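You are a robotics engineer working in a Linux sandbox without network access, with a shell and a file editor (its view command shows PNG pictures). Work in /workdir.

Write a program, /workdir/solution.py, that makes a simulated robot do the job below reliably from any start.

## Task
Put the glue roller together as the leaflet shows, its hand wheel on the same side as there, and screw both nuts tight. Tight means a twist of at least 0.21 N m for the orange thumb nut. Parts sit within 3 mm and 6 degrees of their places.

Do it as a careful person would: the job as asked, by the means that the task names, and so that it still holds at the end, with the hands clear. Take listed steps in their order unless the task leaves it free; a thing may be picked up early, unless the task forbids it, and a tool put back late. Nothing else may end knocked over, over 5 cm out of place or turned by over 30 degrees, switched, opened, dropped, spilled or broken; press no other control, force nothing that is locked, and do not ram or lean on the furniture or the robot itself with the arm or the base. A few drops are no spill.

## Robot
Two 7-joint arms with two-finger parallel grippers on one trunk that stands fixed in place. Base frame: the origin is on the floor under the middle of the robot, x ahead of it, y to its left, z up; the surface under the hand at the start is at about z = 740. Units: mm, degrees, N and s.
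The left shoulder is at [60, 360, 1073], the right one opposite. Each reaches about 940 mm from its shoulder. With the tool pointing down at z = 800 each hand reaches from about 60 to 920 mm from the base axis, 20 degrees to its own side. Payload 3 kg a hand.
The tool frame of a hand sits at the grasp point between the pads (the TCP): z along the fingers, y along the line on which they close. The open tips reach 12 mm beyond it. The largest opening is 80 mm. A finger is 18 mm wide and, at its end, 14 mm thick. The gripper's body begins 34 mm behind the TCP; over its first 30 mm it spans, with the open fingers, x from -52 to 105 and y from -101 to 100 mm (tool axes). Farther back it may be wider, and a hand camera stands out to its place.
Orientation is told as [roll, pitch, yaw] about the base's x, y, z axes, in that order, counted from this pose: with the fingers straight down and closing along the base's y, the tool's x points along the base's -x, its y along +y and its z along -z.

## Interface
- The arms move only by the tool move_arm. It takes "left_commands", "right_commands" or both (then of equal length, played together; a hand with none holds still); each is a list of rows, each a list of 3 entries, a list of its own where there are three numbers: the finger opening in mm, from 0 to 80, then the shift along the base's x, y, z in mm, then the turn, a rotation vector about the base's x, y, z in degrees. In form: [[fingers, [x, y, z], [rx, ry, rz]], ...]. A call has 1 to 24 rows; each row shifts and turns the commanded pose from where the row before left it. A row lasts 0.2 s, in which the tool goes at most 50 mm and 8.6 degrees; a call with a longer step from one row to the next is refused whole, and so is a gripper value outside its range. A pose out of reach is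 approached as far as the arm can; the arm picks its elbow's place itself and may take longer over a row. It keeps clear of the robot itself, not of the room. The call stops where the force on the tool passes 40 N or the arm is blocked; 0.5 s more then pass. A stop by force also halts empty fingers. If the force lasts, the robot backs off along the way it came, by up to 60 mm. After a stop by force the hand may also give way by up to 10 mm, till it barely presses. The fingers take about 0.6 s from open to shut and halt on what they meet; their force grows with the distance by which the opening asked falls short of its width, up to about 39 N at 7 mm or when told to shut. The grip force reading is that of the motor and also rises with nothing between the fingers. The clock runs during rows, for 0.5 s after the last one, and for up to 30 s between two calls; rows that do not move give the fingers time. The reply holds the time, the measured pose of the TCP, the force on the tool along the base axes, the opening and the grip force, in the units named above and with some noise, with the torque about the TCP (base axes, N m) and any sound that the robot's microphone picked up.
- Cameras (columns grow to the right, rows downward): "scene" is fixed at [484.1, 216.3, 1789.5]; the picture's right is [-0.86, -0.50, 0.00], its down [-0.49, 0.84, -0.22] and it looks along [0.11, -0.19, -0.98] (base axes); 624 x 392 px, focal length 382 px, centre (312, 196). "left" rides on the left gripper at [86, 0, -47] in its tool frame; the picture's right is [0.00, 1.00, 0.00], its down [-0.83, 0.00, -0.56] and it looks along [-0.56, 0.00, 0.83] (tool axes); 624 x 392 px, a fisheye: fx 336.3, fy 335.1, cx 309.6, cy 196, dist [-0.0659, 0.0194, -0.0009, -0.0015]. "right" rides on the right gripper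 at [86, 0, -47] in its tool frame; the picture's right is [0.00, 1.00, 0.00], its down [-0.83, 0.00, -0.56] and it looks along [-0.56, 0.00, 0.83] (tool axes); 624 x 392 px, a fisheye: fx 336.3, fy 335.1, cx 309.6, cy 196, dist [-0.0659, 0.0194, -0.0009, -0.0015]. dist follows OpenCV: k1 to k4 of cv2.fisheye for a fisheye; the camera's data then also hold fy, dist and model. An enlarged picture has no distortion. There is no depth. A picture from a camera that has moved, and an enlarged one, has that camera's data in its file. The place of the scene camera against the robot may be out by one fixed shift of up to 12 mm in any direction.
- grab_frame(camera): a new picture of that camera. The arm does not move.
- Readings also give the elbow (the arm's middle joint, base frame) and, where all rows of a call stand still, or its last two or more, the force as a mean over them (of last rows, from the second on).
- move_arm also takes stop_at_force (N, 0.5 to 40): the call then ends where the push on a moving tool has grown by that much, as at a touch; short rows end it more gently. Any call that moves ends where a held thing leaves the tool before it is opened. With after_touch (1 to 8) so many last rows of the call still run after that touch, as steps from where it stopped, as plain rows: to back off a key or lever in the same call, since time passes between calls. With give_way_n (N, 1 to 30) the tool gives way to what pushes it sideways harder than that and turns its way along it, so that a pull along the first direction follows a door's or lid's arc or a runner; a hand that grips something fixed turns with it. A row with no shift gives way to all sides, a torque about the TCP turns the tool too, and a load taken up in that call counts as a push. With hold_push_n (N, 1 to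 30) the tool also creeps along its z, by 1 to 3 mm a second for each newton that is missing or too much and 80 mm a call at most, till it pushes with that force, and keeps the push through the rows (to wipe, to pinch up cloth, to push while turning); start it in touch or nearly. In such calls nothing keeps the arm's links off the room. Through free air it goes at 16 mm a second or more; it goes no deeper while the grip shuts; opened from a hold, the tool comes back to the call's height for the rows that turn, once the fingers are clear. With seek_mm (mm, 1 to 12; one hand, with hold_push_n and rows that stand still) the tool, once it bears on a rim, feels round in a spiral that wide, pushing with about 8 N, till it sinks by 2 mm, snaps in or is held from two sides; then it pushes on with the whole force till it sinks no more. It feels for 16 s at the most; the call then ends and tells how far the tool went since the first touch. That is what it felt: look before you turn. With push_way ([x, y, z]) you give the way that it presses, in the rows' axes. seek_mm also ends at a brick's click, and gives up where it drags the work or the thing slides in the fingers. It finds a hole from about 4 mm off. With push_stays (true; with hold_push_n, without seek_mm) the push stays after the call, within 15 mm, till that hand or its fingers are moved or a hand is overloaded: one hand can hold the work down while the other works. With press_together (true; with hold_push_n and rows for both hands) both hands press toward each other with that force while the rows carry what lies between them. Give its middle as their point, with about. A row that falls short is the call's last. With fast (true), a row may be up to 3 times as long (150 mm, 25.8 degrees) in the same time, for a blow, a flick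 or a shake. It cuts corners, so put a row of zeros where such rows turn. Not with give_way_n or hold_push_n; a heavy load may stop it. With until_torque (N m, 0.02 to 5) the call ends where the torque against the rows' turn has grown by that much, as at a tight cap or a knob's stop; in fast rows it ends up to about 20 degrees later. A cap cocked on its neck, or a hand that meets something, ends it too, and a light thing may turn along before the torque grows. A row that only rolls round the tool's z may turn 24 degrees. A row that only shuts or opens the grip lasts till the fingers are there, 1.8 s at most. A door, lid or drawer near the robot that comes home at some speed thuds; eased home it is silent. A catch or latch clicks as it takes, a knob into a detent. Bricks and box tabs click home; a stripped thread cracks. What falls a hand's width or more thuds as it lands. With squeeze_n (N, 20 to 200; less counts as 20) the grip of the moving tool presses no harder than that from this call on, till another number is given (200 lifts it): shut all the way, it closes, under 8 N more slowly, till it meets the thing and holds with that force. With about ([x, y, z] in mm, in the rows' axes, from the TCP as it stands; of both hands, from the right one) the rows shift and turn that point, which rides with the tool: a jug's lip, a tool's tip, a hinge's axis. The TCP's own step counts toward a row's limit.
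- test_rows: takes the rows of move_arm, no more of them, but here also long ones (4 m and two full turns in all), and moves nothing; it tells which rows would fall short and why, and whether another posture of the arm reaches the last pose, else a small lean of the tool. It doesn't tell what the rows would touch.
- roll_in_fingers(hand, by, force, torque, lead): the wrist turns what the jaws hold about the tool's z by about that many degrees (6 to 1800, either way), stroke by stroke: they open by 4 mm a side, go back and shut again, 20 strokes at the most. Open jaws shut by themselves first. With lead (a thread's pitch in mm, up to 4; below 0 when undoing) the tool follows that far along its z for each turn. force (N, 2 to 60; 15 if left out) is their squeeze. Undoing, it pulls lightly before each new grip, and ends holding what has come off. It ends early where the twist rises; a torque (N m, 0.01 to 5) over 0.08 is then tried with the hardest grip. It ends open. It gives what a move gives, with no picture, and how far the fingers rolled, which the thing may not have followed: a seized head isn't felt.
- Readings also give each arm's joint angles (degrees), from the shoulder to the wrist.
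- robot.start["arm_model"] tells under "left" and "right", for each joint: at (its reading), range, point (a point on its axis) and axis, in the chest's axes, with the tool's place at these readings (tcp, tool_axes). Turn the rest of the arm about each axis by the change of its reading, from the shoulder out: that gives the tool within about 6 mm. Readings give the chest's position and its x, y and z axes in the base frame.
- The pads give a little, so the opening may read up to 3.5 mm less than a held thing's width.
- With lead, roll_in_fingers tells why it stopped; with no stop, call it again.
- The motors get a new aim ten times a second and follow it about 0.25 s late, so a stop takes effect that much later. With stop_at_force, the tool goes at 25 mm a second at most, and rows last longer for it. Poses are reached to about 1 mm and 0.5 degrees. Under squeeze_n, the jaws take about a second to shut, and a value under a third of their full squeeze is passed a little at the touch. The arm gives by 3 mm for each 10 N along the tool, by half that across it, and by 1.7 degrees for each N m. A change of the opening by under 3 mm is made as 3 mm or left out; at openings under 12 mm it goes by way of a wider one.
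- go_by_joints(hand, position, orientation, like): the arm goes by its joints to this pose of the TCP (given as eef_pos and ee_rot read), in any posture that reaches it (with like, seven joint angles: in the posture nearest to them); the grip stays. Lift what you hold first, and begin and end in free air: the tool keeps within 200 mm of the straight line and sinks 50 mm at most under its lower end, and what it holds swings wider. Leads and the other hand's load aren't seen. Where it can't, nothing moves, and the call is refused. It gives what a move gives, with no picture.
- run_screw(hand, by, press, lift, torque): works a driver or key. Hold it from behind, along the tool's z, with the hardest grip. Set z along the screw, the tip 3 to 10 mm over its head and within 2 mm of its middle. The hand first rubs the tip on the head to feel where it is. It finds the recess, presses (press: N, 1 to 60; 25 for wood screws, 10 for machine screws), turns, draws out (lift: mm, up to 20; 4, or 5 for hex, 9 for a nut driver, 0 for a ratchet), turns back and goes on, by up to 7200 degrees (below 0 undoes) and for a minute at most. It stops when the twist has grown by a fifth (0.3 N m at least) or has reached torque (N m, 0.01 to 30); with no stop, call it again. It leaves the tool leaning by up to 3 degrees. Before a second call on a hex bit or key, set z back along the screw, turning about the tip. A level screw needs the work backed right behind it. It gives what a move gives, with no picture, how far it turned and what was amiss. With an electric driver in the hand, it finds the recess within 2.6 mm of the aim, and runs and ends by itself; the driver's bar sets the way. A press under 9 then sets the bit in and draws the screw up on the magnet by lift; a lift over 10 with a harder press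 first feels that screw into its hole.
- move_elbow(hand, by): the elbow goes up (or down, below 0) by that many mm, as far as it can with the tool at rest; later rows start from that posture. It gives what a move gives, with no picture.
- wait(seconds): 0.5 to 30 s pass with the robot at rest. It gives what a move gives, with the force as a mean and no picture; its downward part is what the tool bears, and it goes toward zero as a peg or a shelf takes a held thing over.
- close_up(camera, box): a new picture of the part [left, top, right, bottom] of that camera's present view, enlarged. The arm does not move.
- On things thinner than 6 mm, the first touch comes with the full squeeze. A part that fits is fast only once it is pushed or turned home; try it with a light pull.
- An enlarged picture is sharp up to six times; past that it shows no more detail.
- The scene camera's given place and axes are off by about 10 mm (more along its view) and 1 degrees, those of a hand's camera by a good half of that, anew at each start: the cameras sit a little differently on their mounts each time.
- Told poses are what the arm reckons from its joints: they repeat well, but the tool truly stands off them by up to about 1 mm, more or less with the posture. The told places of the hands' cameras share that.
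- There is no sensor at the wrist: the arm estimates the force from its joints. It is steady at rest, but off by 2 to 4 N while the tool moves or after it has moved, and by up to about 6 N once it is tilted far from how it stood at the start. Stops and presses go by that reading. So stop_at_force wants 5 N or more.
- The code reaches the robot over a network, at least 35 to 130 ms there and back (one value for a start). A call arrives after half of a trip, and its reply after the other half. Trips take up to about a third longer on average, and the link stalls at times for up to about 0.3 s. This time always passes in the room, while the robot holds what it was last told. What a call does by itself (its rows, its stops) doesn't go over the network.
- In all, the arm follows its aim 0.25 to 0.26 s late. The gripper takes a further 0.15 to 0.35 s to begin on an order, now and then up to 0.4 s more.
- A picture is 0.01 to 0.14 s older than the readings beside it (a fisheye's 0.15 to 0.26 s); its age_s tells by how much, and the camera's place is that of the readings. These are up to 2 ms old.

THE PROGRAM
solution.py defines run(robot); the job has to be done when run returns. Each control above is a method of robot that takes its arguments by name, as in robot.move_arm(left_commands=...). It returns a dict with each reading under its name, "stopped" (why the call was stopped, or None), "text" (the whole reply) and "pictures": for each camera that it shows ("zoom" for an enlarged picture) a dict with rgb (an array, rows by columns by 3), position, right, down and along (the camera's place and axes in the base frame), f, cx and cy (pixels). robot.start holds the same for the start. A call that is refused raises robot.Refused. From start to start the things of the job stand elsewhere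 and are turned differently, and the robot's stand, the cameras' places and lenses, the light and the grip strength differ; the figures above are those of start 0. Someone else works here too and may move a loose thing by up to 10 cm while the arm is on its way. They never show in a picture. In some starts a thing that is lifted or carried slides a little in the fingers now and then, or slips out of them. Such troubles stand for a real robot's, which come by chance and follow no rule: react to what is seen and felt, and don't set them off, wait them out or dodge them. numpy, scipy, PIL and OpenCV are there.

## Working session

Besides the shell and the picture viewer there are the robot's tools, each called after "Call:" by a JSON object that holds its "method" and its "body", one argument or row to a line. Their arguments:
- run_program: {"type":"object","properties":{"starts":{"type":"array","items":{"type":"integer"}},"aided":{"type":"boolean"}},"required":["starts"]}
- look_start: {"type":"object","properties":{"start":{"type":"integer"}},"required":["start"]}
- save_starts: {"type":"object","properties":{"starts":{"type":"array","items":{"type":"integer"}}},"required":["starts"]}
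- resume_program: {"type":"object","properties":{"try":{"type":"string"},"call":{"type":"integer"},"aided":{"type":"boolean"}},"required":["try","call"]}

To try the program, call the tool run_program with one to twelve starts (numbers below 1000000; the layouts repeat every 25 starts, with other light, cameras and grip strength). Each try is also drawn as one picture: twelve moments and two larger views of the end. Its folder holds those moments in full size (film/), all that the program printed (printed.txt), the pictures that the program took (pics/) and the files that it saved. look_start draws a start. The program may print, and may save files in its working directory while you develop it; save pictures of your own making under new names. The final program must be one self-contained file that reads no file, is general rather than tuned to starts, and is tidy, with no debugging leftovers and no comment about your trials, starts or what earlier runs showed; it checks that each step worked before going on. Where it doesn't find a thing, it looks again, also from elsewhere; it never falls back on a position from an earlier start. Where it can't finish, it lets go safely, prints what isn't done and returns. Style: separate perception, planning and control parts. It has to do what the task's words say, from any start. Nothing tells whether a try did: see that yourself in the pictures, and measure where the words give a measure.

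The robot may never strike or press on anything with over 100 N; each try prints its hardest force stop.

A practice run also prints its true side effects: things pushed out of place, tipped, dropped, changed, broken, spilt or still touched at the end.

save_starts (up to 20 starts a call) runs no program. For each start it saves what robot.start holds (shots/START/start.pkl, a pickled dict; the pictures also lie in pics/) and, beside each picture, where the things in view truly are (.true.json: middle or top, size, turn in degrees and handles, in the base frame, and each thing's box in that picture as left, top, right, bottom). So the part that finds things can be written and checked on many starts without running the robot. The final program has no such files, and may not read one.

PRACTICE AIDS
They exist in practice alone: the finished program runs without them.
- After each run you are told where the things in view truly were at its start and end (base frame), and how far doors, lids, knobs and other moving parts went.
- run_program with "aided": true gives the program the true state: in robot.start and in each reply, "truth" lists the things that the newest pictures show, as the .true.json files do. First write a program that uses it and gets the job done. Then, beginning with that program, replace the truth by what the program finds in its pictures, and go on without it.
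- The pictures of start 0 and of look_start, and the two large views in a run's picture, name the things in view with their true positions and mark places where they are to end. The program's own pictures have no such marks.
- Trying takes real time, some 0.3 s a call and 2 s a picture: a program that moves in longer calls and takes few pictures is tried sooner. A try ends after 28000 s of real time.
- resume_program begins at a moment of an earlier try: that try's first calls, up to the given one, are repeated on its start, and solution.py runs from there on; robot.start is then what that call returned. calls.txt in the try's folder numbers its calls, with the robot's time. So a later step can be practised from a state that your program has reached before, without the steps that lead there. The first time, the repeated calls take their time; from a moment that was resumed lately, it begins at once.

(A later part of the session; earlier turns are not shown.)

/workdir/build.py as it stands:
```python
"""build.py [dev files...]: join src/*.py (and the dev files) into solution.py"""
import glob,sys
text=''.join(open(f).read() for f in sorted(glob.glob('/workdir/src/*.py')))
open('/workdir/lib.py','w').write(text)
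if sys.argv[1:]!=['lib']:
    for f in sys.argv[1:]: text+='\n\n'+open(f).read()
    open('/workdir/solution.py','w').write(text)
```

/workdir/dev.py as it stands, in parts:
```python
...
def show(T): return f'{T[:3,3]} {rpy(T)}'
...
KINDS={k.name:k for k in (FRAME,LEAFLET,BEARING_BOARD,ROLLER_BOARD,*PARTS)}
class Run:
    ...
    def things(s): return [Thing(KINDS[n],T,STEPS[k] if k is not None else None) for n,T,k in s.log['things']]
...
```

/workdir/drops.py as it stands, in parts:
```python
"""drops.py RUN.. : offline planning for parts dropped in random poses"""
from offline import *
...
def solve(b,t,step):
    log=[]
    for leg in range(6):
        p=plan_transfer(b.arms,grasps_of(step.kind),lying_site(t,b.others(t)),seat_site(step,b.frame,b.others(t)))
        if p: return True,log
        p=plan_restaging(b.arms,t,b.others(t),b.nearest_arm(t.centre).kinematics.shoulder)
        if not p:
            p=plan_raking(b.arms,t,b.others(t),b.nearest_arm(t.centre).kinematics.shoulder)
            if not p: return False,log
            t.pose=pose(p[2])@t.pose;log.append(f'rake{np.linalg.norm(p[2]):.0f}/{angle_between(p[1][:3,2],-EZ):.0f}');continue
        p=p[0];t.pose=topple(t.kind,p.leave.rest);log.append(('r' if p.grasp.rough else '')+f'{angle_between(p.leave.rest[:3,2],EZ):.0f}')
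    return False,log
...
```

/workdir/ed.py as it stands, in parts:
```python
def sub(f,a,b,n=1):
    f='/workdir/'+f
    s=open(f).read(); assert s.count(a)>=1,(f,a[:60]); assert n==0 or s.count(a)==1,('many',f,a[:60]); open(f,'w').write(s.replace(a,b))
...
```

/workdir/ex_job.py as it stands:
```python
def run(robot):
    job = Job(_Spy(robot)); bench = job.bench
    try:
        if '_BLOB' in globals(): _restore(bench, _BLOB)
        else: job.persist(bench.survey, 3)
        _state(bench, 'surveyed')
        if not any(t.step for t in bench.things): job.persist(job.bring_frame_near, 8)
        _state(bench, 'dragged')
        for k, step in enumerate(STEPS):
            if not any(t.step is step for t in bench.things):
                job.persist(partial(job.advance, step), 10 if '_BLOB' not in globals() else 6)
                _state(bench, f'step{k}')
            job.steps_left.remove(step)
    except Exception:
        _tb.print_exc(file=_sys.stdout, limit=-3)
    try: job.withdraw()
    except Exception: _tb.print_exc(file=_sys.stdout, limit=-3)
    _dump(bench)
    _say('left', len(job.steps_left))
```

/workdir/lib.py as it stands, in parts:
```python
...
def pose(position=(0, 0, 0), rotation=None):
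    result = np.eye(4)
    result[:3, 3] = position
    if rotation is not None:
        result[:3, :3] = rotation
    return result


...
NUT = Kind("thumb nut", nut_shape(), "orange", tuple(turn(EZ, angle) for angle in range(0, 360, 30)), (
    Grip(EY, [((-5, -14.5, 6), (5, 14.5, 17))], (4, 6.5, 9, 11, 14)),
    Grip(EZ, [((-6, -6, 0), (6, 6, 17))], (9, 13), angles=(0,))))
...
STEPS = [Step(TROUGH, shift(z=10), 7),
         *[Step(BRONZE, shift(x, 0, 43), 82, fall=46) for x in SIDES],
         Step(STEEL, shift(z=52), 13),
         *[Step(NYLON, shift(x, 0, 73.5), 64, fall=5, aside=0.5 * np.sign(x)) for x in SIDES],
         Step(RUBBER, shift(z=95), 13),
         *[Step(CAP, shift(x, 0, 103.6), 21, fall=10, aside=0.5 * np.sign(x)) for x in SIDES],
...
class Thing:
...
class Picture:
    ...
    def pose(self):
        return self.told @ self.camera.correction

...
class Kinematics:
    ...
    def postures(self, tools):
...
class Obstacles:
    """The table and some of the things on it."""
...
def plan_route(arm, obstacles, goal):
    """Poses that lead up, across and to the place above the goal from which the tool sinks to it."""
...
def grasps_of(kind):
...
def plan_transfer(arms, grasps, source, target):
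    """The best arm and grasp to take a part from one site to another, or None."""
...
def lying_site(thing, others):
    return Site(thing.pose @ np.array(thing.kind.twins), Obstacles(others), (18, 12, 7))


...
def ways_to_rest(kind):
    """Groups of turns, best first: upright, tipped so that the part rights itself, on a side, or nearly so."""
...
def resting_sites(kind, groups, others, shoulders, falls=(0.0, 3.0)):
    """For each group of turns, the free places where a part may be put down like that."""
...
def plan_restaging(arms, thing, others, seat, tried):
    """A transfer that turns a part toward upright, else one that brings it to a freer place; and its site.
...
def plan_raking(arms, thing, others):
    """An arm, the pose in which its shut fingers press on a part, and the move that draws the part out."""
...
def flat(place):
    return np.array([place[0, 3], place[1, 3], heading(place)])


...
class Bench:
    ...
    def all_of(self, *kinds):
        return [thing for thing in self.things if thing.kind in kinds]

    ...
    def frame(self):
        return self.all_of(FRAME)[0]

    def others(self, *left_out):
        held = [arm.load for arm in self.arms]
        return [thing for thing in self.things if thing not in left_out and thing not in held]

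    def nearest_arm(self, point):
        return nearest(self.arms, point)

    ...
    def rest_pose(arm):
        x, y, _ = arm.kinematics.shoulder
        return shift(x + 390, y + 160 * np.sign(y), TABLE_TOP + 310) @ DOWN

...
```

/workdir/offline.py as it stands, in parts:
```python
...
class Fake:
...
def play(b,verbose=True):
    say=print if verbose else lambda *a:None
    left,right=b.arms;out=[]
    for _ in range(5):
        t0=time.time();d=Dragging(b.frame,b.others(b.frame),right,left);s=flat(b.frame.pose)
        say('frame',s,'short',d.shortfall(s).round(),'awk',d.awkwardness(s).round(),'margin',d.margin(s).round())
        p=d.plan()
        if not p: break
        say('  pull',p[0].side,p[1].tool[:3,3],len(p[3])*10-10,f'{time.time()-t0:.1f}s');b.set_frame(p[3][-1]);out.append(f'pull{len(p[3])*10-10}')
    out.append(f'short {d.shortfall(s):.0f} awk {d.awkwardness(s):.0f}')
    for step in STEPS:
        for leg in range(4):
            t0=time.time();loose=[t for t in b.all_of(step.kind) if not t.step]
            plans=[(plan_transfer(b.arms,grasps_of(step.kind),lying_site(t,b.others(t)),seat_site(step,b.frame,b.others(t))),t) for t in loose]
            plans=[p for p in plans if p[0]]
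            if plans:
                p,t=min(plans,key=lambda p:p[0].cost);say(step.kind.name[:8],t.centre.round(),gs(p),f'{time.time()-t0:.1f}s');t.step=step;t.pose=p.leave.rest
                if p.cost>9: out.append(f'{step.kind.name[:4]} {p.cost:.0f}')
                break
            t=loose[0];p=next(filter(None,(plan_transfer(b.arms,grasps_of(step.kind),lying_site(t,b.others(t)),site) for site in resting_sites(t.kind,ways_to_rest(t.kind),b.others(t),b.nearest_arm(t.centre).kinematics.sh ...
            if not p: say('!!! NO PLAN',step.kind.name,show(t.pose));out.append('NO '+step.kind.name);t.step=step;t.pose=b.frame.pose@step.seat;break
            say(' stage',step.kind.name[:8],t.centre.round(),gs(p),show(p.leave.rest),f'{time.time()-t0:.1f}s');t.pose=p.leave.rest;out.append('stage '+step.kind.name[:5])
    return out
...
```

```bash
cd /workdir && cat src/20_perception.py
```

```text
# ======================================================================================
# Perception: colour patches say where to look, fitted edges say what lies there and how
# ======================================================================================
PICTURE_SIZE = np.array([624, 392])
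HOUSING = 35.0
# Each colour is a polygon over log(red / green) and log(green / blue).
COLOURS = {"orange": [(0.40, 0.30), (0.46, 0.62), (0.8, 1.6), (1.6, 1.6), (0.9, 0.42)],
           "gold": [(0.08, 0.60), (0.42, 0.64), (0.8, 1.6), (0.8, 3), (0.0, 3)],
           "blue": [(-0.08, -0.22), (-0.22, -0.1), (-1.2, -0.3), (-1.2, -1.5), (-0.08, -1.5)],
           "green": [(-0.22, 0.27), (-0.2, 1.2), (-1.5, 1.2), (-1.2, 0.36)],
           "red": [(0.27, -0.2), (0.30, 0.13), (0.6, 0.30), (1.4, 0.5), (1.4, -0.2)],
           "grey": [(-0.12, -0.25), (-0.07, 0.02), (0.0, 0.15), (0.06, 0.16), (0.10, 0.08), (0.08, -0.25)],
           "white": [(-0.04, -0.02), (-0.04, 0.15), (0.04, 0.26), (0.13, 0.24), (0.17, 0.16), (0.13, -0.02)]}
# Where the light is so bright that red nears its limit, the warm colours look paler.
GLARE = 215
PALE_COLOURS = {"orange": [(0.34, 0.28), (0.34, 0.60), (0.40, 0.9), (0.9, 1.6), (0.9, 0.28)],
                "gold": [(-0.1, 0.3), (0.03, 0.36), (0.1, 0.47), (0.33, 0.6), (0.39, 0.9), (0.4, 1.6), (-0.1, 1.6)]}
FRAME_RED = np.array([0.49, 0.13])
ON_TABLE = np.array([20, 20, 0.4, 0.12, 0.12, 10])
LOOSE = np.array([10, 10, 10, 20, 20, 20])
NEARLY = np.array([3, 3, 3, 3, 3, 3])
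GOOD_SCORE, FAIR_SCORE, SURE_SCORE = 0.45, 0.55, 0.65
PICTURE_SLACK = np.array([0.4, 0.4, 0.4, 0.05, 0.05, 0.05])


def certainty(spread):
    """Inverse variances for spreads in mm and degrees."""
    return np.diag(np.r_[spread[:3], np.radians(spread[3:])] ** -2.0)


def as_step(transform):
    return np.r_[transform[:3, 3], np.radians(rotation_vector(transform))]


def told_pose(shot):
    axes = np.array([shot["right"], shot["down"], shot["along"]]).T
    return pose(shot["position"], Rotation.from_matrix(axes).as_matrix())


class Camera:
    """A hand camera: its lens, its told place on the hand, the correction found for that, and its colour cast."""

    def __init__(self, shot, tool):
        self.focal = np.array([shot["f"], shot.get("fy", shot["f"])])
        self.middle = np.array([shot["cx"], shot["cy"]])
        self.distortion = shot.get("dist")
        self.correction, self.cast = np.eye(4), np.zeros(2)
        self.certainty = certainty(np.array([5, 5, 8, 0.7, 0.7, 0.7]))
        self.mount, self.readings = inverse(tool) @ told_pose(shot), 1

    def note(self, shot, tool):
        self.readings += 1
        self.mount = blend(self.mount, inverse(tool) @ told_pose(shot), 1 / self.readings)

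    def pixels(self, points):
        """Where points, given in the camera's frame, fall in its whole picture."""
        off_axis = np.arctan2(np.linalg.norm(points[..., :2], axis=-1), points[..., 2])[..., None]
        if self.distortion is None:
            spread = np.tan(np.minimum(off_axis, 1.4))
        else:
            powers = np.minimum(off_axis, 1.3) ** (2 * np.arange(1, 5))
            spread = off_axis * (1 + powers @ np.asarray(self.distortion)[:, None])
        return self.middle + self.focal * spread * unit(points[..., :2])


class Picture:
    """An enlarged picture, free of distortion, with the hand as it stood in it."""

    def __init__(self, shot, camera, hand):
        self.rgb, self.focal, self.middle = shot["rgb"], shot["f"], np.array([shot["cx"], shot["cy"]])
        self.told, self.camera, self.hand = told_pose(shot), camera, hand
        self.tool = self.told @ inverse(camera.mount)
        self._gradients = {}

    @property
    def pose(self):
        return self.told @ self.camera.correction

    @property
    def eye(self):
        return self.pose[:3, 3]

    def project(self, points):
        seen = apply(inverse(self.pose), points)
        return self.focal * seen[..., :2] / np.maximum(seen[..., 2:], 1) + self.middle

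    def apparent_move(self, points, a, b):
        """How far across the sight these points of a thing move at most, between two of its poses."""
        before, after = apply(a, points), apply(b, points)
        return float(np.linalg.norm(np.cross(after - before, unit(before - self.eye)), axis=1).max())

    def rays(self, pixels):
        flat = (np.asarray(pixels, float) - self.middle) / self.focal
        return np.concatenate([flat, np.ones_like(flat[..., :1])], -1) @ self.pose[:3, :3].T

    def on_level(self, pixels, height):
        rays = self.rays(pixels)
        return self.eye + rays * (height - self.eye[2]) / np.minimum(rays[..., 2:], -0.05)

    def shows(self, points, blockers=()):
        """Whether the points lie in the picture and clear of the hand and the blockers."""
        pixels = self.project(points)
        clear = ((pixels > 3) & (pixels < np.array(self.rgb.shape[1::-1]) - 4)).all(1)
        for solids, place in [(self.hand, self.tool)] + [(thing.solids, thing.pose) for thing in blockers]:
            back, index = inverse(place), np.flatnonzero(clear)
            if len(index):
                eye, local = apply(back, self.eye), apply(back, points[index])
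                beyond_housing = HOUSING * (solids is self.hand) * unit(local.mean(0) - eye)
                clear[index] = ~solids.hides(local, eye + beyond_housing)
        return clear

    def gradients(self, level):
        if level not in self._gradients:
            image = 100 * np.log(self.rgb.astype(np.float32) + 30)
            for _ in range(level):
                image = cv2.pyrDown(image)
            image = cv2.GaussianBlur(image, (0, 0), 0.6 if level else 1.0)
            self._gradients[level] = [cv2.Sobel(image, -1, *way, scale=1 / 8) for way in ((1, 0), (0, 1))]
        return self._gradients[level]

    def match(self, pixels, normals, reach):
        """For each pixel: how far along its normal the likeliest edge lies, and how good that is."""
        level = int(np.clip(np.ceil(np.log2(reach / 3.5)), 0, 3))
        scale = 2 ** level
        steps = np.arange(-int(2.5 * reach / scale) - 2, int(2.5 * reach / scale) + 3)
        probes = (pixels[:, None] / scale + steps[:, None] * normals[:, None]).astype(np.float32)
        dx, dy = (cv2.remap(image, probes, None, cv2.INTER_LINEAR) for image in self.gradients(level))
        nx, ny = normals.astype(np.float32).T[..., None, None]
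        across, along = (np.sqrt(np.einsum("ijk,ijk->ij", part, part))
                         for part in (dx * nx + dy * ny, dy * nx - dx * ny))
        inner = across[:, 1:-1]
        strength = np.maximum(inner - 1.5 * along[:, 1:-1], 0)
        strength *= (inner >= across[:, :-2]) & (inner > across[:, 2:])
        quality = strength ** 2 / (strength ** 2 + 9) * (0.72 + 0.1 * np.log1p(strength))
        quality *= np.exp(-0.5 * (steps[1:-1] * scale / reach) ** 2)
        rows, best = np.arange(len(pixels)), quality.argmax(1)
        before, peak, after = (across[rows, best + k] for k in range(3))
        between = np.clip(0.5 * (after - before) / np.maximum(2 * peak - before - after, 1e-6), -0.5, 0.5)
        return (steps[best + 1] + between) * scale, quality[rows, best]

    @cached_property
    def edges(self):
        """Both ends of a short stroke through each edge pixel."""
        dx, dy = self.gradients(1)
        rows, columns = np.nonzero(cv2.Canny((16 * dx).astype(np.int16), (16 * dy).astype(np.int16),
                                             28, 52, L2gradient=True))
        dx, dy = dx[rows, columns], dy[rows, columns]
        strongest = np.arange(len(rows)), (dx ** 2 + dy ** 2).argmax(1)
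        pixels = 2.0 * np.c_[columns, rows]
        return pixels, pixels + unit(np.c_[-dy[strongest], dx[strongest]])

    def chroma(self):
        image = np.log(cv2.GaussianBlur(self.rgb.astype(np.float32), (0, 0), 1.3) + 8)
        return image[..., :2] - image[..., 1:]

    @cached_property
    def colours(self):
        """A mask for each colour, and one for glare."""
        cells = np.clip((self.chroma() - self.camera.cast + 2) * 100, 0, 499).astype(int)

        def within(corners):
            chart = cv2.fillPoly(np.zeros((500, 500), np.uint8), [np.int32((np.array(corners) + 2) * 100)], 1)
            return chart[cells[..., 1], cells[..., 0]]

        glare = np.uint8(self.rgb[..., 0] > GLARE)
        return {"glare": glare} | {name: np.where(glare, within(PALE_COLOURS.get(name, corners)), within(corners))
                                   for name, corners in COLOURS.items()}

    def tint(self, points, colour):
        """1 where the picture has that colour at a point, else 0."""
        pixels = self.project(points).astype(np.float32).reshape(-1, points.shape[-2], 2)
        return cv2.remap(self.colours[colour], pixels, None, cv2.INTER_NEAREST).reshape(points.shape[:-1])


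@dataclass(eq=False)
class Patch:
    """A stretch of one colour: where it lies and how many square mm it covers."""
    colour: str
    centre: np.ndarray
    area: float
    radius: float
    pictures: list = field(default_factory=list)


def colour_patches(picture, colours, known=(), height=TABLE_TOP + 18):
    """Patches of these colours that neither the hand nor a known thing accounts for."""
    free = np.ones(picture.rgb.shape[:2], np.uint8)
    for solids, place in [(picture.hand, picture.tool)] + [(thing.solids, thing.pose) for thing in known]:
        for body in solids.bodies:
            corners = apply(place, body)
            is_floor = np.ptp(body[:, 0]) > 150 and np.ptp(body[:, 2]) < 12
            if not is_floor and apply(inverse(picture.pose), corners)[:, 2].min() > 15:
                outline = cv2.convexHull(picture.project(corners).astype(np.int32))
                cv2.fillConvexPoly(free, outline, 0)
    free = cv2.erode(free, np.ones((9, 9), np.uint8))
    patches = []
    for colour in colours:
        mask = cv2.morphologyEx(picture.colours[colour] * free, cv2.MORPH_OPEN, np.ones((4, 4), np.uint8))
        mask = cv2.morphologyEx(mask, cv2.MORPH_CLOSE, np.ones((9, 9), np.uint8))
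        count, labels, boxes, middles = cv2.connectedComponentsWithStats(mask)
        for label in range(1, count):
            centre = picture.on_level(middles[label], height)
            scale = apply(inverse(picture.pose), centre)[2] / picture.focal
            area = boxes[label, cv2.CC_STAT_AREA] * scale ** 2
            if area > (35 if colour == "orange" else 120):
                pixels = np.argwhere(labels == label)[::5, ::-1]
                radius = np.linalg.norm(pixels - middles[label], axis=1).max() * scale
                patches.append(Patch(colour, centre, area, radius))
    return patches


@dataclass(eq=False)
class Match:
    """A fitted pose: how well its edges agree, their length and share in view, and how much had the colour."""
    pose: np.ndarray
    score: float
    length: float
    seen: float
    tint: float

    @property
    def evidence(self):
        return (self.score - 0.3) * self.length


def edge_pulls(picture, points, tangents, reach):
    """For edge points in the camera's frame: the way to each one's edge, its distance, weight and quality."""
    depth = np.maximum(points[:, 2:], 10)
    flat = points[:, :2] / depth
    normals = unit(tangents[:, :2] - flat * tangents[:, 2:])[:, ::-1] * (-1, 1)
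    scale = picture.focal / depth[:, 0]
    reach = max(1.5, reach * np.median(scale))
    offsets, quality = picture.match(picture.focal * flat + picture.middle, normals, reach)
    weights = quality / (1 + (1.5 * offsets / reach) ** 2) / (0.3 ** 2 + scale ** -2)
    return np.c_[normals, -(normals * flat).sum(1)], offsets / scale, weights, quality


def fit(kind, start, pictures, spread, reach, blockers=(), calibrate=False):
    """Move a shape from `start` till its edges lie on those of the pictures.

    spread tells how far it may be off (mm and degrees, in its own axes), reach how far edges are sought.
    With calibrate, the camera's place on the hand is corrected as well. From a single picture,
    the pose is the one that this picture shows, whatever the error of the camera's told place."""
    shape, camera = kind.shape, pictures[0].camera
    state = np.zeros((2 + len(pictures), 6))
    priors = [certainty(spread), camera.certainty if calibrate else 1e12 * np.eye(6)]
    for picture in pictures:
        doubt = np.linalg.inv(certainty(PICTURE_SLACK)) + (not calibrate) * np.linalg.inv(picture.camera.certainty)
        priors.append(np.linalg.inv(doubt))
    reaches = np.repeat(np.geomspace(reach, 0.2, 2 + int(2 * np.log(reach / 0.2))), 2)
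    place, views = start, []
    for round_number, reach in enumerate(reaches):
        if round_number in (0, len(reaches) // 2):
            views = [_showing(shape, place, picture, blockers) for picture in pictures]
        normal, target = block_diag(*priors), -block_diag(*priors) @ state.ravel()
        scores = np.zeros(2)
        for k, (picture, (index, points, exactness, _)) in enumerate(zip(pictures, views)):
            if len(index) < 10:
                continue
            view = inverse(picture.pose @ nudge(state[1]) @ nudge(state[2 + k])) @ place
            seen = apply(view, points)
            ways, misses, weights, quality = edge_pulls(picture, seen, shape.tangents[index] @ view[:3, :3].T, reach)
            own = ways @ view[:3, :3]
            rates = np.zeros((len(index), len(state), 6))
            rates[:, 0] = np.c_[own, np.cross(points, own)]
            rates[:, 1] = rates[:, 2 + k] = -np.c_[ways, np.cross(seen, ways)]
            rates = rates.reshape(len(index), -1)
            weights = weights * exactness * shape.weights[index]
            normal += rates.T @ (rates * weights[:, None])
            target += rates.T @ (weights * misses)
            scores += quality @ shape.weights[index], shape.weights[index].sum()
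        steps = np.linalg.solve(normal, target).reshape(-1, 6)
        place = place @ nudge(steps[0])
        state += steps
        state[0] = as_step(inverse(start) @ place)
    if len(pictures) == 1:
        place = pictures[0].pose @ inverse(pictures[0].pose @ nudge(state[2])) @ place
    match = Match(place, scores[0] / max(scores[1], 1) + kind.faint, scores[1],
                  np.mean([view[3] for view in views]), tint_share(kind, place, pictures, blockers))
    if calibrate and match.score > GOOD_SCORE:
        camera.correction = camera.correction @ nudge(state[1])
        camera.certainty = np.linalg.inv(np.linalg.inv(normal)[6:12, 6:12])
    return match


def best_fit(kind, starts, picture, spread, blockers, reaches=(0.8, 3.0)):
    """The best of the fits from several starts, each with a narrow and a wide search for edges."""
    matches = [fit(kind, start, [picture], spread, reach, blockers) for start in starts for reach in reaches]
    longest = max(match.length for match in matches)
    return max(matches, key=lambda match: match.score * min(match.length / max(longest, 1) + 0.3, 1))


def _showing(shape, place, picture, blockers):
    eye = apply(inverse(place), picture.eye)
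    facing = shape.facing(eye)
    index = facing[picture.shows(apply(place, shape.points[facing]), blockers)]
    return (index, *shape.seen_at(index, eye), shape.weights[index].sum() / max(shape.weights[facing].sum(), 1))


def tint_share(kind, place, pictures, blockers=()):
    """How much of a thing has its colour, leaving out where glare may have washed that out."""
    points, coloured, counted = apply(place, kind.shape.inner), 0, 0
    for picture in pictures if kind.colour else ():
        tints, shown = picture.tint(points, kind.colour) > 0, picture.shows(points, blockers)
        coloured += (tints & shown).sum()
        counted += (shown & (tints | (picture.tint(points, "glare") == 0))).sum()
    return coloured / max(counted, 8)


@lru_cache(maxsize=None)
def ways_to_lie(kind):
    """Poses that cover all the ways in which a thing may lie, its lowest point at height 0."""
    shape = kind.shape
    if kind.stands:
        yaws = range(-134, -45, 4) if kind is LEAFLET else range(0, 360 // len(kind.twins), 6)
        return np.array([turn(EZ, yaw) @ shift(*-shape.centre[:2]) for yaw in yaws])
    if kind.rolls:
        leans, yaw_step = [turn(EY, angle) for angle in range(-24, 25, 6)], 6
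    else:
        large = shape.radius > 45
        ups = np.vstack([np.eye(3), -np.eye(3), sphere_points(160 if large else 120)])
        twins = np.array(kind.twins)[:, :3, :3]
        ups = [up for up in ups if (twins @ up @ (0.1, 0.2, 1)).max() < up @ (0.1, 0.2, 1) + 0.03]
        leans, yaw_step = [align(up, EZ) for up in ups], 10 if large else 15
    poses = np.array([turn(EZ, yaw) @ lean @ pose(-shape.centre) for lean in leans for yaw in range(0, 360, yaw_step)])
    poses[:, 2, 3] -= (poses[:, 2, :3] @ shape.solids.corners.T + poses[:, 2, 3:]).min(1)
    return poses


def _outlines(shape, poses, picture):
    """Points and tangents, in the shape's frame, of the edges that each pose shows."""
    sights = picture.eye - poses[:, :3, :3] @ shape.centre - poses[:, :3, 3]
    index = np.array([shape.outline(sight @ place[:3, :3]) for sight, place in zip(sights, poses)])
    return shape.points[index], shape.tangents[index]


def _placed(poses, points):
    return points @ poses[:, :3, :3].transpose(0, 2, 1) + poses[:, None, :3, 3]


def scan(kind, poses, pictures, cell, half):
    """Slide each pose over a grid on the table; give the best place and its merit for each."""
    shape, width, bins = kind.shape, 2 * half + 1, 8
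    height = min(np.mean(poses[:, 2, :3] @ shape.centre + poses[:, 2, 3]), TABLE_TOP + 70)
    merits = np.zeros((len(poses), width, width), np.float32)
    for picture in pictures:
        eye = picture.eye

        def cast(points):
            share = (height - eye[2]) / np.minimum(points[..., 2:] - eye[2], -60)
            return (eye + (points - eye) * share)[..., :2] / cell

        points, tangents = _outlines(shape, poses, picture)
        spots, inner = cast(_placed(poses, points)), cast(_placed(poses, shape.inner))
        ways = cast(_placed(poses, points + tangents)) - spots
        everywhere = np.concatenate([spots, inner], 1).reshape(-1, 2)
        corner = np.floor(everywhere.min(0)) - half
        size = (np.ceil(everywhere.max(0)) + half + 1 - corner).astype(int)

        here, ahead = (picture.on_level(pixels, height)[:, :2] / cell for pixels in picture.edges)
        slopes = np.arctan2(*(ahead - here).T) * bins / np.pi
        here = np.round(2 * (here - corner)).astype(int)
        inside = ((here >= 0) & (here < 2 * size)).all(1)
        maps = np.zeros((bins + 1, *size), np.float32)
        for k in range(bins):
            far = np.ones(2 * size, np.uint8)
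            far[tuple(here[inside & (np.abs(wrap(slopes - k, bins)) < 0.95)].T)] = 0
            maps[k] = np.exp(-cv2.distanceTransform(far, cv2.DIST_L2, 3)[::2, ::2].clip(0, 20) ** 2 / 7)
        maps[:bins] += 0.5 - 0.5 * maps[:bins].mean(0)
        if kind.colour:
            grid = (np.moveaxis(np.indices(size), 0, -1) + corner) * cell
            maps[bins] = picture.tint(np.dstack([grid, np.full(size, height)]), kind.colour)
        windows = sliding_window_view((maps * 160).astype(np.uint8), (width, width), axis=(1, 2))

        channels = np.round(np.arctan2(ways[..., 0], ways[..., 1]) * bins / np.pi).astype(int) % bins
        channels = np.c_[channels, np.full(inner.shape[:2], bins)]
        cells = np.round(np.concatenate([spots, inner], 1) - corner).astype(int) - half
        for first in range(0, len(poses), 200):
            part = slice(first, first + 200)
            merits[part] += windows[channels[part], cells[part, :, 0], cells[part, :, 1]].sum(1, dtype=np.uint16)
    merits = merits.reshape(len(poses), -1)
    moved = poses.copy()
    moved[:, :2, 3] += (np.c_[np.divmod(merits.argmax(1), width)] - half) * cell
    return moved, merits.max(1)


def settle(kind, poses, pictures, reach):
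    """Pull many poses onto the pictures' edges at once; give the better ones, best first."""
    shape = kind.shape
    damping = certainty(ON_TABLE / 4 if kind.stands else LOOSE / 8) + 1e9 * np.diag([0, 0, 0, kind.rolls, 0, 0])
    if kind.stands:
        damping += 1e9 * np.diag([0, 0, 1, 1, 1, 0])
    for share in (1.3, 0.9, 0.6, 0.4):
        outlines = [_outlines(shape, poses, picture) for picture in pictures]
        for _ in range(3):
            normal, target, merits = np.tile(damping, (len(poses), 1, 1)), 0, 0
            for picture, (points, tangents) in zip(pictures, outlines):
                views = inverse(picture.pose) @ poses
                ways, misses, weights, quality = (part.reshape(*points.shape[:2], -1) for part in edge_pulls(
                    picture, _placed(views, points).reshape(-1, 3),
                    (tangents @ views[:, :3, :3].transpose(0, 2, 1)).reshape(-1, 3), reach * share))
                own = ways @ views[:, :3, :3]
                rates = np.concatenate([own, np.cross(points, own)], -1)
                weighted = (rates * weights).transpose(0, 2, 1)
                normal, target = normal + weighted @ rates, target + weighted @ misses
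                merits = merits + quality.mean((1, 2))
            poses = poses @ nudge(np.linalg.solve(normal, target)[..., 0])
        sunken = (poses[:, 2, :3] @ shape.solids.corners.T + poses[:, 2, 3:]).min(1) < TABLE_TOP - 6
        poses = poses[np.argsort(sunken - merits)[:max(12, len(poses) * 2 // 3)]]
    return poses


def same_pose(kind, a, b, distance, angle):
    """Whether two poses of a thing agree, its symmetry allowed for."""
    if np.linalg.norm(apply(a, kind.shape.centre) - apply(b, kind.shape.centre)) > distance:
        return False
    if kind.rolls:
        return min(angle_between(a[:3, 0], (b @ twin)[:3, 0]) for twin in kind.twins) < angle
    if kind is NUT:
        return angle_between(a[:3, 2], b[:3, 2]) < angle
    return min(difference(a, b @ twin)[1] for twin in kind.twins) < angle


def slid_over(kind, place, seat, eye):
    """One picture tells a small part's distance only roughly: slide it along the sight toward the seat's plumb line."""
    centre, doubt = apply(place, kind.shape.centre), 70 / kind.shape.radius
    sight, off = unit(centre - eye), centre - apply(seat, kind.shape.centre)
    return pose(sight * np.clip(-off[:2] @ sight[:2] / (sight[:2] @ sight[:2] + 0.03), -doubt, doubt)) @ place


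def fit_at_seat(step, seat, picture, blockers):
    """The best fit of a part at its seat or on the way down to it."""
    heights, spins = (0, 3, 6, *range(10, int(step.entry), 5)), (0, 10, 20) if step.kind is NUT else (0,)
    starts = [shift(z=height) @ seat @ turn(EZ, spin) for height in heights for spin in spins]
    return best_fit(step.kind, starts, picture, NEARLY, blockers, (1.5,))


def sits_at(kind, place, seat):
    """Whether a part is at its seat, with no corner riding high on something; for a nut, anywhere on its stud."""
    if kind is NUT:
        x, y, height = apply(inverse(seat), place[:3, 3])
        return np.hypot(x, y) < 2.5 and height < 9 and angle_between(place[:3, 2], EZ) < 8
    corners = kind.shape.solids.corners
    return same_pose(kind, place, seat, 2.7, 6) and (apply(place, corners) - apply(seat, corners))[:, 2].max() < 2.6


def upright(kind, place):
    """Of the poses that look the same, the one whose z points up the most."""
    if kind.rolls:
        return place @ turn(EX, np.degrees(np.arctan2(-place[2, 1], place[2, 2])))
    return max((place @ twin for twin in kind.twins), key=lambda option: round(option[2, 2], 3))


def search(kind, seeds, pictures, span, levels=(0.0,), blockers=(), possible=lambda place: True):
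    """The possible pose of a thing that suits the pictures best, within `span` of one of the seeds."""
    cell = 6.0 if kind.stands else 3.0 if kind.shape.radius > 45 else 2.0
    starts = np.concatenate([shift(*seed[:2], TABLE_TOP + level) @ ways_to_lie(kind)
                             for seed in seeds for level in levels])
    poses, merits = scan(kind, starts, pictures, cell, int(span / cell))
    finalists = []
    for place in settle(kind, poses[np.argsort(-merits)[:90]], pictures, cell):
        if len(finalists) < 4 and not any(same_pose(kind, place, other, cell, 8) for other in finalists):
            finalists.append(place)
    matches = [fit(kind, place, pictures, ON_TABLE if kind.stands else LOOSE, cell / 2, blockers)
               for place in finalists]
    best = max(matches, key=lambda match: match.evidence * (1 + possible(match.pose)))
    best.pose = upright(kind, best.pose)
    return best


def on_table(place):
    return shift(*place[:2, 3], TABLE_TOP) @ turn(EZ, heading(place))


def colour_cast(pictures, frame, blockers):
    """By how much the light and the camera tint things, judged by the frame's red base."""
    points, samples = apply(frame.pose, [(*spot, 10) for spot in grid((-90, -80), (90, 45), 9)]), []
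    for picture in pictures:
        columns, rows = picture.project(points[picture.shows(points, [frame, *blockers])]).astype(int).T
        samples.append(picture.chroma()[rows, columns])
    return (np.median(np.vstack(samples), 0) - FRAME_RED) * (0.7, 1.0)


def calibrate(pictures, sightings, blockers):
    """Correct a camera's place on its hand from pictures of the frame, and the pose that each one shows."""
    camera, start = pictures[0].camera, on_table(sightings[0])
    marks = np.array([(x, y, z) for x in SIDES for y, z in ((0, POST_TOP), (-80, 0), (50, 0))])
    seen = [apply(inverse(picture.pose) @ place, marks) for picture, place in zip(pictures, sightings)]
    stiffness = np.linalg.cholesky(camera.certainty).T

    def frame_at(values):
        return start @ shift(*values[6:8]) @ turn(EZ, values[8])

    def misses(values):
        gaps = [apply(picture.pose @ nudge(values[:6]), points) - apply(frame_at(values), marks)
                for picture, points in zip(pictures, seen)]
        return np.r_[np.ravel(gaps), stiffness @ values[:6]]

    values = least_squares(misses, np.zeros(9), loss="soft_l1", x_scale=[1] * 3 + [0.005] * 3 + [1] * 3).x
    before = camera.correction
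    camera.correction = before @ nudge(values[:6])
    match = fit(FRAME, frame_at(values), pictures, ON_TABLE, 1.5, blockers, calibrate=True)
    if match.score <= GOOD_SCORE:
        camera.correction = before
    return match
```

```bash
cd /workdir && python3 - <<'E'
from ed import *
sub('offline.py',"p=next(filter(None,(plan_transfer(b.arms,grasps_of(step.kind),lying_site(t,b.others(t)),site) for site in resting_sites(t.kind,ways_to_rest(t.kind),b.others(t),b.nearest_arm(t.centre).kinematics.shoulder))),None)","p=plan_restaging(b.arms,t,b.others(t),b.frame.pose@step.seat,[]);p=p and p[0]")
sub('drops.py',"plan_restaging(b.arms,t,b.others(t),b.nearest_arm(t.centre).kinematics.shoulder)","plan_restaging(b.arms,t,b.others(t),b.frame.pose@step.seat,[])")
sub('drops.py',"plan_raking(b.arms,t,b.others(t),b.nearest_arm(t.centre).kinematics.shoulder)","plan_raking(b.arms,t,b.others(t))")
sub('drops.py',"t.pose=pose(p[2])@t.pose;","t.pose=pose(p[2])@t.pose;")
E
cat ed.py; python3 build.py lib
cat > tmp/t1.py <<'E'
import sys;sys.path.insert(0,'/workdir')
from drops import *
r=Run('035_start1');st=r.log['states']['step12'];b=Bench(Fake(1));b.things=[Thing(KINDS[n],T,STEPS[j] if j is not None else None) for n,T,j in st['things']]
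for a in b.arms:
    a.aim=st['arms'][a.side]['aim'];a.gap=st['arms'][a.side]['opening']
    print(a.side,show(a.aim),a.kinematics.postures([a.aim]).cost,plan_route(a,Obstacles(b.others()),b.rest_pose(a)) is not None)
r=Run('035_start6');b=Bench(Fake(6));b.things=r.things()
print(flat(b.frame.pose),[(t.centre,bool(t.step)) for t in b.all_of(NUT)])
for t in b.all_of(NUT):
    if not t.step:
        for step in STEPS[11:13]:
            p0=t.pose.copy();print(solve(b,t,step),t.centre);t.pose=p0
E
./py tmp/t1.py
```

```text
def sub(f,a,b,n=1):
    f='/workdir/'+f
    s=open(f).read(); assert s.count(a)>=1,(f,a[:60]); assert n==0 or s.count(a)==1,('many',f,a[:60]); open(f,'w').write(s.replace(a,b))
def cut(f,a,b,new):
    """replace from the start of a up to (not including) b"""
    f='/workdir/'+f
    s=open(f).read(); assert s.count(a)==1,(f,a[:60],s.count(a)); i=s.index(a); j=s.index(b,i+len(a)) if b else len(s); open(f,'w').write(s[:i]+new+s[j:])
left [ 450.1  520.1 1050. ] [-180.    0. -180.] [0.] True
right [602.16 -21.7  923.6 ] [180.    -0.    89.89] [inf] True
[690.27  95.28 -54.26] [(array([ 673.92, -154.38,  756.5 ]), False)]
(True, ['0']) [587.4   36.14 748.5 ]
(True, ['0']) [587.4   36.14 748.5 ]
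```

```bash
cd /workdir && python3 build.py hooks.py ex_job.py && cp -r src tmp/src_036 && cat summ.py
```

```text
"""summ.py RUN : short account of each try of a run"""
import sys,glob,re
for d in sorted(glob.glob(f'/workdir/runs/{sys.argv[1]}*'),key=lambda d:int(d.split('start')[-1])):
    L=open(d+'/log.txt').read().split('\n');out=[];n=0;low={};last='';step='survey'
    for l in L:
        m=re.match(r'\[(\d+) (\d+)s r(\d+)\] +(.*)',l);t=m.group(4) if m else l.strip()
        if m: call,real=m.group(1),m.group(3)
        if t.startswith('STATE'): step=t[6:]
        if t.startswith('take ') and '->' not in t: last=t.split(' [')[0][5:]
        if t.startswith('misfit'): n+=1
        if t.startswith('line_up'):
            if n>4: out.append(f'{call}:lineup{n}({last})')
            n=0
        if b:=re.match(r'best (.*?) p\[(\d+)\] ([\d.]+)',t):
            if float(b.group(3))<0.55: low.setdefault(b.group(1),[]).append(f'p{b.group(2)}:{b.group(3)}')
        if b:=re.match(r'lower -> ([\d.]+) left ([-\d.]+)',t):
            if float(b.group(2))>1.7 and last!='thumb nut': out.append(f'{call}:stuck {last} {b.group(2)}/{b.group(1)}')
        if t.startswith('put_down') and '->' not in t: out.append(f'{call}:down({last})')
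        if t.startswith('drag ->'): out.append('drag')
        if t.startswith('inspect') and 'False' in t: out.append(f'{call}:UNSEATED {last}')
        if t.startswith('tighten'): out.append('T'+t[11:])
        if t.startswith('feel_for_seat'): out.append(f'{call}:seek {t[17:21]}')
        if t.startswith('TRUTH') and out and ':SAB' in ''.join(out[-2:]): out.append('@'+t.split('in frame ')[1].split(' [')[0])
        if t.startswith('SAB'): out.append(f'{call}:{t}')
        if t.startswith('rake'): out.append('rake')
        if t.startswith('UNWIND'): out.append('unwind')
        if t.startswith('Setback'): out.append(f'{call}:!{t[9:]}')
        if 'Error' in t or 'Hopeless:' in t: out.append('!!'+t)
        if t.startswith('TEXT') or t.startswith('STOPPED') and 'touch' not in t and 'twist' not in t: out.append(f'{call}:{t[:110]}')
        if re.match(r'left \d',t): out.append(t)
    print(d.split('/')[-1],f'calls {call} real {real}',step,'|',' ; '.join(out),'| low',' '.join(f"{k} {','.join(v[:4])}" for k,v in low.items()))
```

Call:
{"method": "run_program", "body": {
  "starts": [126,131,148,135,130,138]
}}

```text
start 126: the program ran to its end; ended at 1537 s after 788 calls; force stops 0; side effects: none; picture: runs/036_start126/film.png
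truly, at the start (base frame, mm): glue roller frame middle [770.0, -49.0, 804.0], turned -178.0 degrees; glue trough middle [569.0, 241.0, 763.0], turned 126.0 degrees; steel glue roller middle [785.0, 236.0, 778.0], turned -91.0 degrees; rubber pressure roller middle [698.0, 249.0, 772.0], turned -91.0 degrees; bronze bottom bearing middle [746.0, -209.0, 757.0], turned 6.0 degrees; tall nylon bearing middle [801.0, -151.0, 766.0], turned -35.0 degrees; blue cap bearing middle [846.0, -310.0, 754.0], turned -106.0 degrees; bridge bar middle [839.0, -375.0, 752.0], turned 110.0 degrees; bronze bottom bearing middle [829.0, -246.0, 757.0], turned 42.0 degrees; tall nylon bearing middle [787.0, -325.0, 769.0], turned 67.0 degrees; blue cap bearing middle [628.0, -378.0, 757.0], turned -136.0 degrees; bridge bar middle [746.0, -389.0, 752.0], turned -59.0 degrees; feed table middle [578.0, -239.0, 760.0], turned 30.0 degrees; orange thumb nut middle [568.0, -371.0, 749.0], turned -54.0 degrees; orange thumb nut middle [576.0, -424.0, 749.0], turned 96.0 degrees; roller board middle [695.0, 239.0, 761.0], turned -91.0 degrees
truly, at the end (base frame, mm): glue roller frame middle [684.0, -22.0, 804.0], turned 150.0 degrees; glue trough middle [674.0, -39.0, 765.0], turned -30.0 degrees; steel glue roller middle [663.0, -31.0, 792.0], turned 150.0 degrees; rubber pressure roller middle [676.0, -38.0, 835.0], turned -30.0 degrees; bronze bottom bearing middle [737.0, -74.0, 783.0], turned -30.0 degrees; tall nylon bearing middle [613.0, -2.0, 813.0], turned -30.0 degrees; blue cap bearing middle [612.0, -2.0, 844.0], turned 150.0 degrees; bridge bar middle [612.0, -3.0, 857.0], turned 150.0 degrees; bronze bottom bearing middle [612.0, -2.0, 783.0], turned -30.0 degrees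; tall nylon bearing middle [738.0, -74.0, 813.0], turned 150.0 degrees; blue cap bearing middle [738.0, -74.0, 844.0], turned 150.0 degrees; bridge bar middle [737.0, -73.0, 857.0], turned -29.0 degrees; feed table middle [704.0, 12.0, 817.0], turned 150.0 degrees; orange thumb nut middle [602.0, -20.0, 869.0], turned -109.0 degrees; orange thumb nut middle [727.0, -92.0, 869.0], turned 13.0 degrees

start 131: the program ran to its end; ended at 1780 s after 925 calls; force stops 1, the hardest at 40 N; side effects: none; picture: runs/036_start131/film.png
truly, at the start (base frame, mm): glue roller frame middle [742.0, 83.0, 804.0], turned -63.0 degrees; glue trough middle [542.0, 348.0, 760.0], turned 97.0 degrees; steel glue roller middle [785.0, 350.0, 778.0], turned -90.0 degrees; rubber pressure roller middle [697.0, 364.0, 772.0], turned -90.0 degrees; bronze bottom bearing middle [737.0, -349.0, 749.0], turned -178.0 degrees; tall nylon bearing middle [846.0, -86.0, 766.0], turned 127.0 degrees; blue cap bearing middle [558.0, -283.0, 749.0], turned -80.0 degrees; bridge bar middle [713.0, -221.0, 752.0], turned -90.0 degrees; bronze bottom bearing middle [564.0, -222.0, 752.0], turned -170.0 degrees; tall nylon bearing middle [783.0, -190.0, 769.0], turned 56.0 degrees; blue cap bearing middle [858.0, -264.0, 749.0], turned 83.0 degrees; bridge bar middle [687.0, -266.0, 752.0], turned -121.0 degrees; feed table middle [567.0, -89.0, 759.0], turned 62.0 degrees; orange thumb nut middle [804.0, -285.0, 756.0], turned 145.0 degrees; orange thumb nut middle [735.0, -180.0, 756.0], turned 84.0 degrees; bearing board middle [708.0, -190.0, 744.0], turned -90.0 degrees
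truly, at the end (base frame, mm): glue roller frame middle [679.0, 74.0, 804.0], turned -56.0 degrees; glue trough middle [694.0, 84.0, 765.0], turned 124.0 degrees; steel glue roller middle [701.0, 74.0, 792.0], turned -56.0 degrees; rubber pressure roller middle [694.0, 85.0, 835.0], turned -56.0 degrees; bronze bottom bearing middle [654.0, 144.0, 783.0], turned 124.0 degrees; tall nylon bearing middle [734.0, 25.0, 813.0], turned 124.0 degrees; blue cap bearing middle [654.0, 144.0, 844.0], turned 124.0 degrees; bridge bar middle [653.0, 144.0, 857.0], turned -56.0 degrees; bronze bottom bearing middle [734.0, 25.0, 783.0], turned 124.0 degrees; tall nylon bearing middle [654.0, 144.0, 813.0], turned -56.0 degrees; blue cap bearing middle [734.0, 25.0, 844.0], turned 124.0 degrees; bridge bar middle [734.0, 24.0, 857.0], turned 124.0 degrees; feed table middle [646.0, 52.0, 817.0], turned -56.0 degrees; orange thumb nut middle [751.0, 36.0, 869.0], turned -153.0 degrees; orange thumb nut middle [671.0, 156.0, 869.0], turned -120.0 degrees; roller board middle [695.0, 354.0, 761.0], turned -90.0 degrees

start 148: the program ran to its end; ended at 1524 s after 780 calls; force stops 0; side effects: none; picture: runs/036_start148/film.png
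truly, at the start (base frame, mm): glue roller frame middle [774.0, -14.0, 804.0], turned -78.0 degrees; glue trough middle [611.0, 223.0, 763.0], turned 115.0 degrees; steel glue roller middle [860.0, 277.0, 769.0], turned -21.0 degrees; rubber pressure roller middle [705.0, 259.0, 772.0], turned -88.0 degrees; bronze bottom bearing middle [756.0, -422.0, 755.0], turned 45.0 degrees; tall nylon bearing middle [810.0, -133.0, 755.0], turned -71.0 degrees; blue cap bearing middle [869.0, -313.0, 749.0], turned 91.0 degrees; bridge bar middle [756.0, -259.0, 752.0], turned 6.0 degrees; bronze bottom bearing middle [713.0, -318.0, 757.0], turned 5.0 degrees; tall nylon bearing middle [887.0, -366.0, 761.0], turned -92.0 degrees; blue cap bearing middle [833.0, -249.0, 757.0], turned 159.0 degrees; bridge bar middle [681.0, -374.0, 752.0], turned -77.0 degrees; feed table middle [628.0, -197.0, 760.0], turned 101.0 degrees; orange thumb nut middle [587.0, -328.0, 756.0], turned 167.0 degrees; orange thumb nut middle [557.0, -414.0, 748.0], turned -65.0 degrees; roller board middle [704.0, 249.0, 761.0], turned -88.0 degrees
truly, at the end (base frame, mm): glue roller frame middle [638.0, 2.0, 804.0], turned -86.0 degrees; glue trough middle [656.0, 2.0, 765.0], turned 94.0 degrees; steel glue roller middle [656.0, -11.0, 792.0], turned -87.0 degrees; rubber pressure roller middle [656.0, 3.0, 835.0], turned -86.0 degrees; bronze bottom bearing middle [660.0, -69.0, 783.0], turned 93.0 degrees; tall nylon bearing middle [660.0, -70.0, 813.0], turned -86.0 degrees; blue cap bearing middle [661.0, -69.0, 844.0], turned -86.0 degrees; bridge bar middle [651.0, 75.0, 857.0], turned 94.0 degrees; bronze bottom bearing middle [651.0, 74.0, 783.0], turned -87.0 degrees; tall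 nylon bearing middle [651.0, 75.0, 813.0], turned -86.0 degrees; blue cap bearing middle [652.0, 75.0, 844.0], turned 94.0 degrees; bridge bar middle [661.0, -69.0, 857.0], turned 93.0 degrees; feed table middle [598.0, -1.0, 817.0], turned -86.0 degrees; orange thumb nut middle [672.0, 76.0, 869.0], turned 175.0 degrees; orange thumb nut middle [681.0, -68.0, 869.0], turned 24.0 degrees

start 135: the program ran to its end; ended at 1534 s after 793 calls; force stops 0; side effects: none; picture: runs/036_start135/film.png
truly, at the start (base frame, mm): glue roller frame middle [746.0, -38.0, 804.0], turned -93.0 degrees; glue trough middle [621.0, 350.0, 763.0], turned -135.0 degrees; steel glue roller middle [805.0, 252.0, 778.0], turned -94.0 degrees; rubber pressure roller middle [718.0, 270.0, 772.0], turned -94.0 degrees; bronze bottom bearing middle [684.0, -249.0, 757.0], turned 119.0 degrees; tall nylon bearing middle [857.0, -61.0, 761.0], turned 43.0 degrees; blue cap bearing middle [857.0, -248.0, 750.0], turned 4.0 degrees; bridge bar middle [729.0, -322.0, 752.0], turned -123.0 degrees; bronze bottom bearing middle [566.0, -344.0, 753.0], turned -167.0 degrees; tall nylon bearing middle [778.0, -247.0, 769.0], turned -143.0 degrees; blue cap bearing middle [878.0, -353.0, 749.0], turned 76.0 degrees; bridge bar middle [713.0, -383.0, 752.0], turned -90.0 degrees; feed table middle [620.0, -228.0, 760.0], turned -90.0 degrees; orange thumb nut middle [620.0, -330.0, 756.0], turned -90.0 degrees; orange thumb nut middle [597.0, -423.0, 752.0], turned -16.0 degrees; roller board middle [715.0, 260.0, 761.0], turned -94.0 degrees
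truly, at the end (base frame, mm): glue roller frame middle [675.0, -7.0, 804.0], turned -61.0 degrees; glue trough middle [691.0, 1.0, 765.0], turned -62.0 degrees; steel glue roller middle [698.0, -9.0, 792.0], turned -61.0 degrees; rubber pressure roller middle [692.0, 2.0, 835.0], turned -61.0 degrees; bronze bottom bearing middle [657.0, 65.0, 783.0], turned 119.0 degrees; tall nylon bearing middle [726.0, -61.0, 813.0], turned 119.0 degrees; blue cap bearing middle [726.0, -62.0, 844.0], turned 119.0 degrees; bridge bar middle [657.0, 65.0, 857.0], turned 118.0 degrees; bronze bottom bearing middle [726.0, -61.0, 783.0], turned -61.0 degrees; tall nylon bearing middle [657.0, 66.0, 813.0], turned -61.0 degrees; blue cap bearing middle [656.0, 65.0, 844.0], turned 119.0 degrees; bridge bar middle [726.0, -61.0, 857.0], turned -61.0 degrees; feed table middle [641.0, -25.0, 817.0], turned -62.0 degrees; orange thumb nut middle [675.0, 75.0, 869.0], turned 90.0 degrees; orange thumb nut middle [744.0, -51.0, 869.0], turned -178.0 degrees

start 130: the program ran to its end; ended at 1592 s after 795 calls; force stops 0; side effects: none; picture: runs/036_start130/film.png
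truly, at the start (base frame, mm): glue roller frame middle [740.0, -17.0, 804.0], turned -114.0 degrees; glue trough middle [552.0, 198.0, 761.0], turned -107.0 degrees; steel glue roller middle [862.0, 283.0, 769.0], turned 6.0 degrees; rubber pressure roller middle [702.0, 264.0, 772.0], turned -89.0 degrees; bronze bottom bearing middle [737.0, -218.0, 757.0], turned -162.0 degrees; tall nylon bearing middle [845.0, -179.0, 753.0], turned 2.0 degrees; blue cap bearing middle [781.0, -323.0, 757.0], turned -90.0 degrees; bridge bar middle [698.0, -322.0, 752.0], turned -90.0 degrees; bronze bottom bearing middle [750.0, -385.0, 757.0], turned 10.0 degrees; tall nylon bearing middle [781.0, -261.0, 769.0], turned -90.0 degrees; blue cap bearing middle [681.0, -366.0, 757.0], turned 165.0 degrees; bridge bar middle [850.0, -310.0, 744.0], turned 0.0 degrees; feed table middle [618.0, -263.0, 760.0], turned 2.0 degrees; orange thumb nut middle [622.0, -341.0, 756.0], turned 89.0 degrees; orange thumb nut middle [575.0, -422.0, 753.0], turned 150.0 degrees; roller board middle [700.0, 254.0, 761.0], turned -89.0 degrees
truly, at the end (base frame, mm): glue roller frame middle [662.0, -26.0, 804.0], turned -83.0 degrees; glue trough middle [680.0, -24.0, 765.0], turned -84.0 degrees; steel glue roller middle [682.0, -36.0, 792.0], turned -83.0 degrees; rubber pressure roller middle [680.0, -25.0, 835.0], turned -83.0 degrees; bronze bottom bearing middle [689.0, -95.0, 783.0], turned 97.0 degrees; tall nylon bearing middle [689.0, -95.0, 813.0], turned 97.0 degrees; blue cap bearing middle [689.0, -96.0, 844.0], turned -83.0 degrees; bridge bar middle [671.0, 48.0, 857.0], turned 97.0 degrees; bronze bottom bearing middle [672.0, 47.0, 783.0], turned 97.0 degrees; tall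 nylon bearing middle [671.0, 48.0, 813.0], turned -83.0 degrees; blue cap bearing middle [671.0, 48.0, 844.0], turned -83.0 degrees; bridge bar middle [689.0, -95.0, 857.0], turned 97.0 degrees; feed table middle [622.0, -31.0, 817.0], turned -83.0 degrees; orange thumb nut middle [692.0, 50.0, 869.0], turned 34.0 degrees; orange thumb nut middle [709.0, -93.0, 869.0], turned -55.0 degrees

start 138: the program ran to its end; ended at 1641 s after 814 calls; force stops 0; side effects: none; picture: runs/036_start138/film.png
truly, at the start (base frame, mm): glue roller frame middle [738.0, -20.0, 804.0], turned -90.0 degrees; glue trough middle [609.0, 360.0, 763.0], turned 167.0 degrees; steel glue roller middle [908.0, 224.0, 763.0], turned 38.0 degrees; rubber pressure roller middle [695.0, 293.0, 772.0], turned -108.0 degrees; bronze bottom bearing middle [713.0, -197.0, 757.0], turned -90.0 degrees; tall nylon bearing middle [850.0, -119.0, 761.0], turned -58.0 degrees; blue cap bearing middle [851.0, -349.0, 752.0], turned -159.0 degrees; bridge bar middle [693.0, -300.0, 752.0], turned -38.0 degrees; bronze bottom bearing middle [852.0, -263.0, 754.0], turned -68.0 degrees; tall nylon bearing middle [774.0, -297.0, 769.0], turned -157.0 degrees; blue cap bearing middle [563.0, -362.0, 752.0], turned 58.0 degrees; bridge bar middle [792.0, -382.0, 752.0], turned -168.0 degrees; feed table middle [609.0, -194.0, 760.0], turned -34.0 degrees; orange thumb nut middle [733.0, -402.0, 756.0], turned -146.0 degrees; orange thumb nut middle [620.0, -390.0, 756.0], turned -90.0 degrees; bearing board middle [708.0, -290.0, 744.0], turned -90.0 degrees
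truly, at the end (base frame, mm): glue roller frame middle [674.0, -5.0, 804.0], turned -57.0 degrees; glue trough middle [690.0, 4.0, 765.0], turned 122.0 degrees; steel glue roller middle [696.0, -5.0, 792.0], turned -57.0 degrees; rubber pressure roller middle [690.0, 5.0, 835.0], turned 122.0 degrees; bronze bottom bearing middle [651.0, 66.0, 783.0], turned 123.0 degrees; tall nylon bearing middle [728.0, -56.0, 813.0], turned -58.0 degrees; blue cap bearing middle [729.0, -56.0, 844.0], turned 123.0 degrees; bridge bar middle [728.0, -56.0, 857.0], turned -57.0 degrees; bronze bottom bearing middle [728.0, -55.0, 783.0], turned -57.0 degrees; tall nylon bearing middle [651.0, 66.0, 813.0], turned 122.0 degrees; blue cap bearing middle [651.0, 66.0, 844.0], turned 122.0 degrees; bridge bar middle [651.0, 66.0, 857.0], turned -58.0 degrees; feed table middle [641.0, -26.0, 817.0], turned -58.0 degrees; orange thumb nut middle [668.0, 77.0, 869.0], turned 42.0 degrees; orange thumb nut middle [745.0, -45.0, 869.0], turned 42.0 degrees
```

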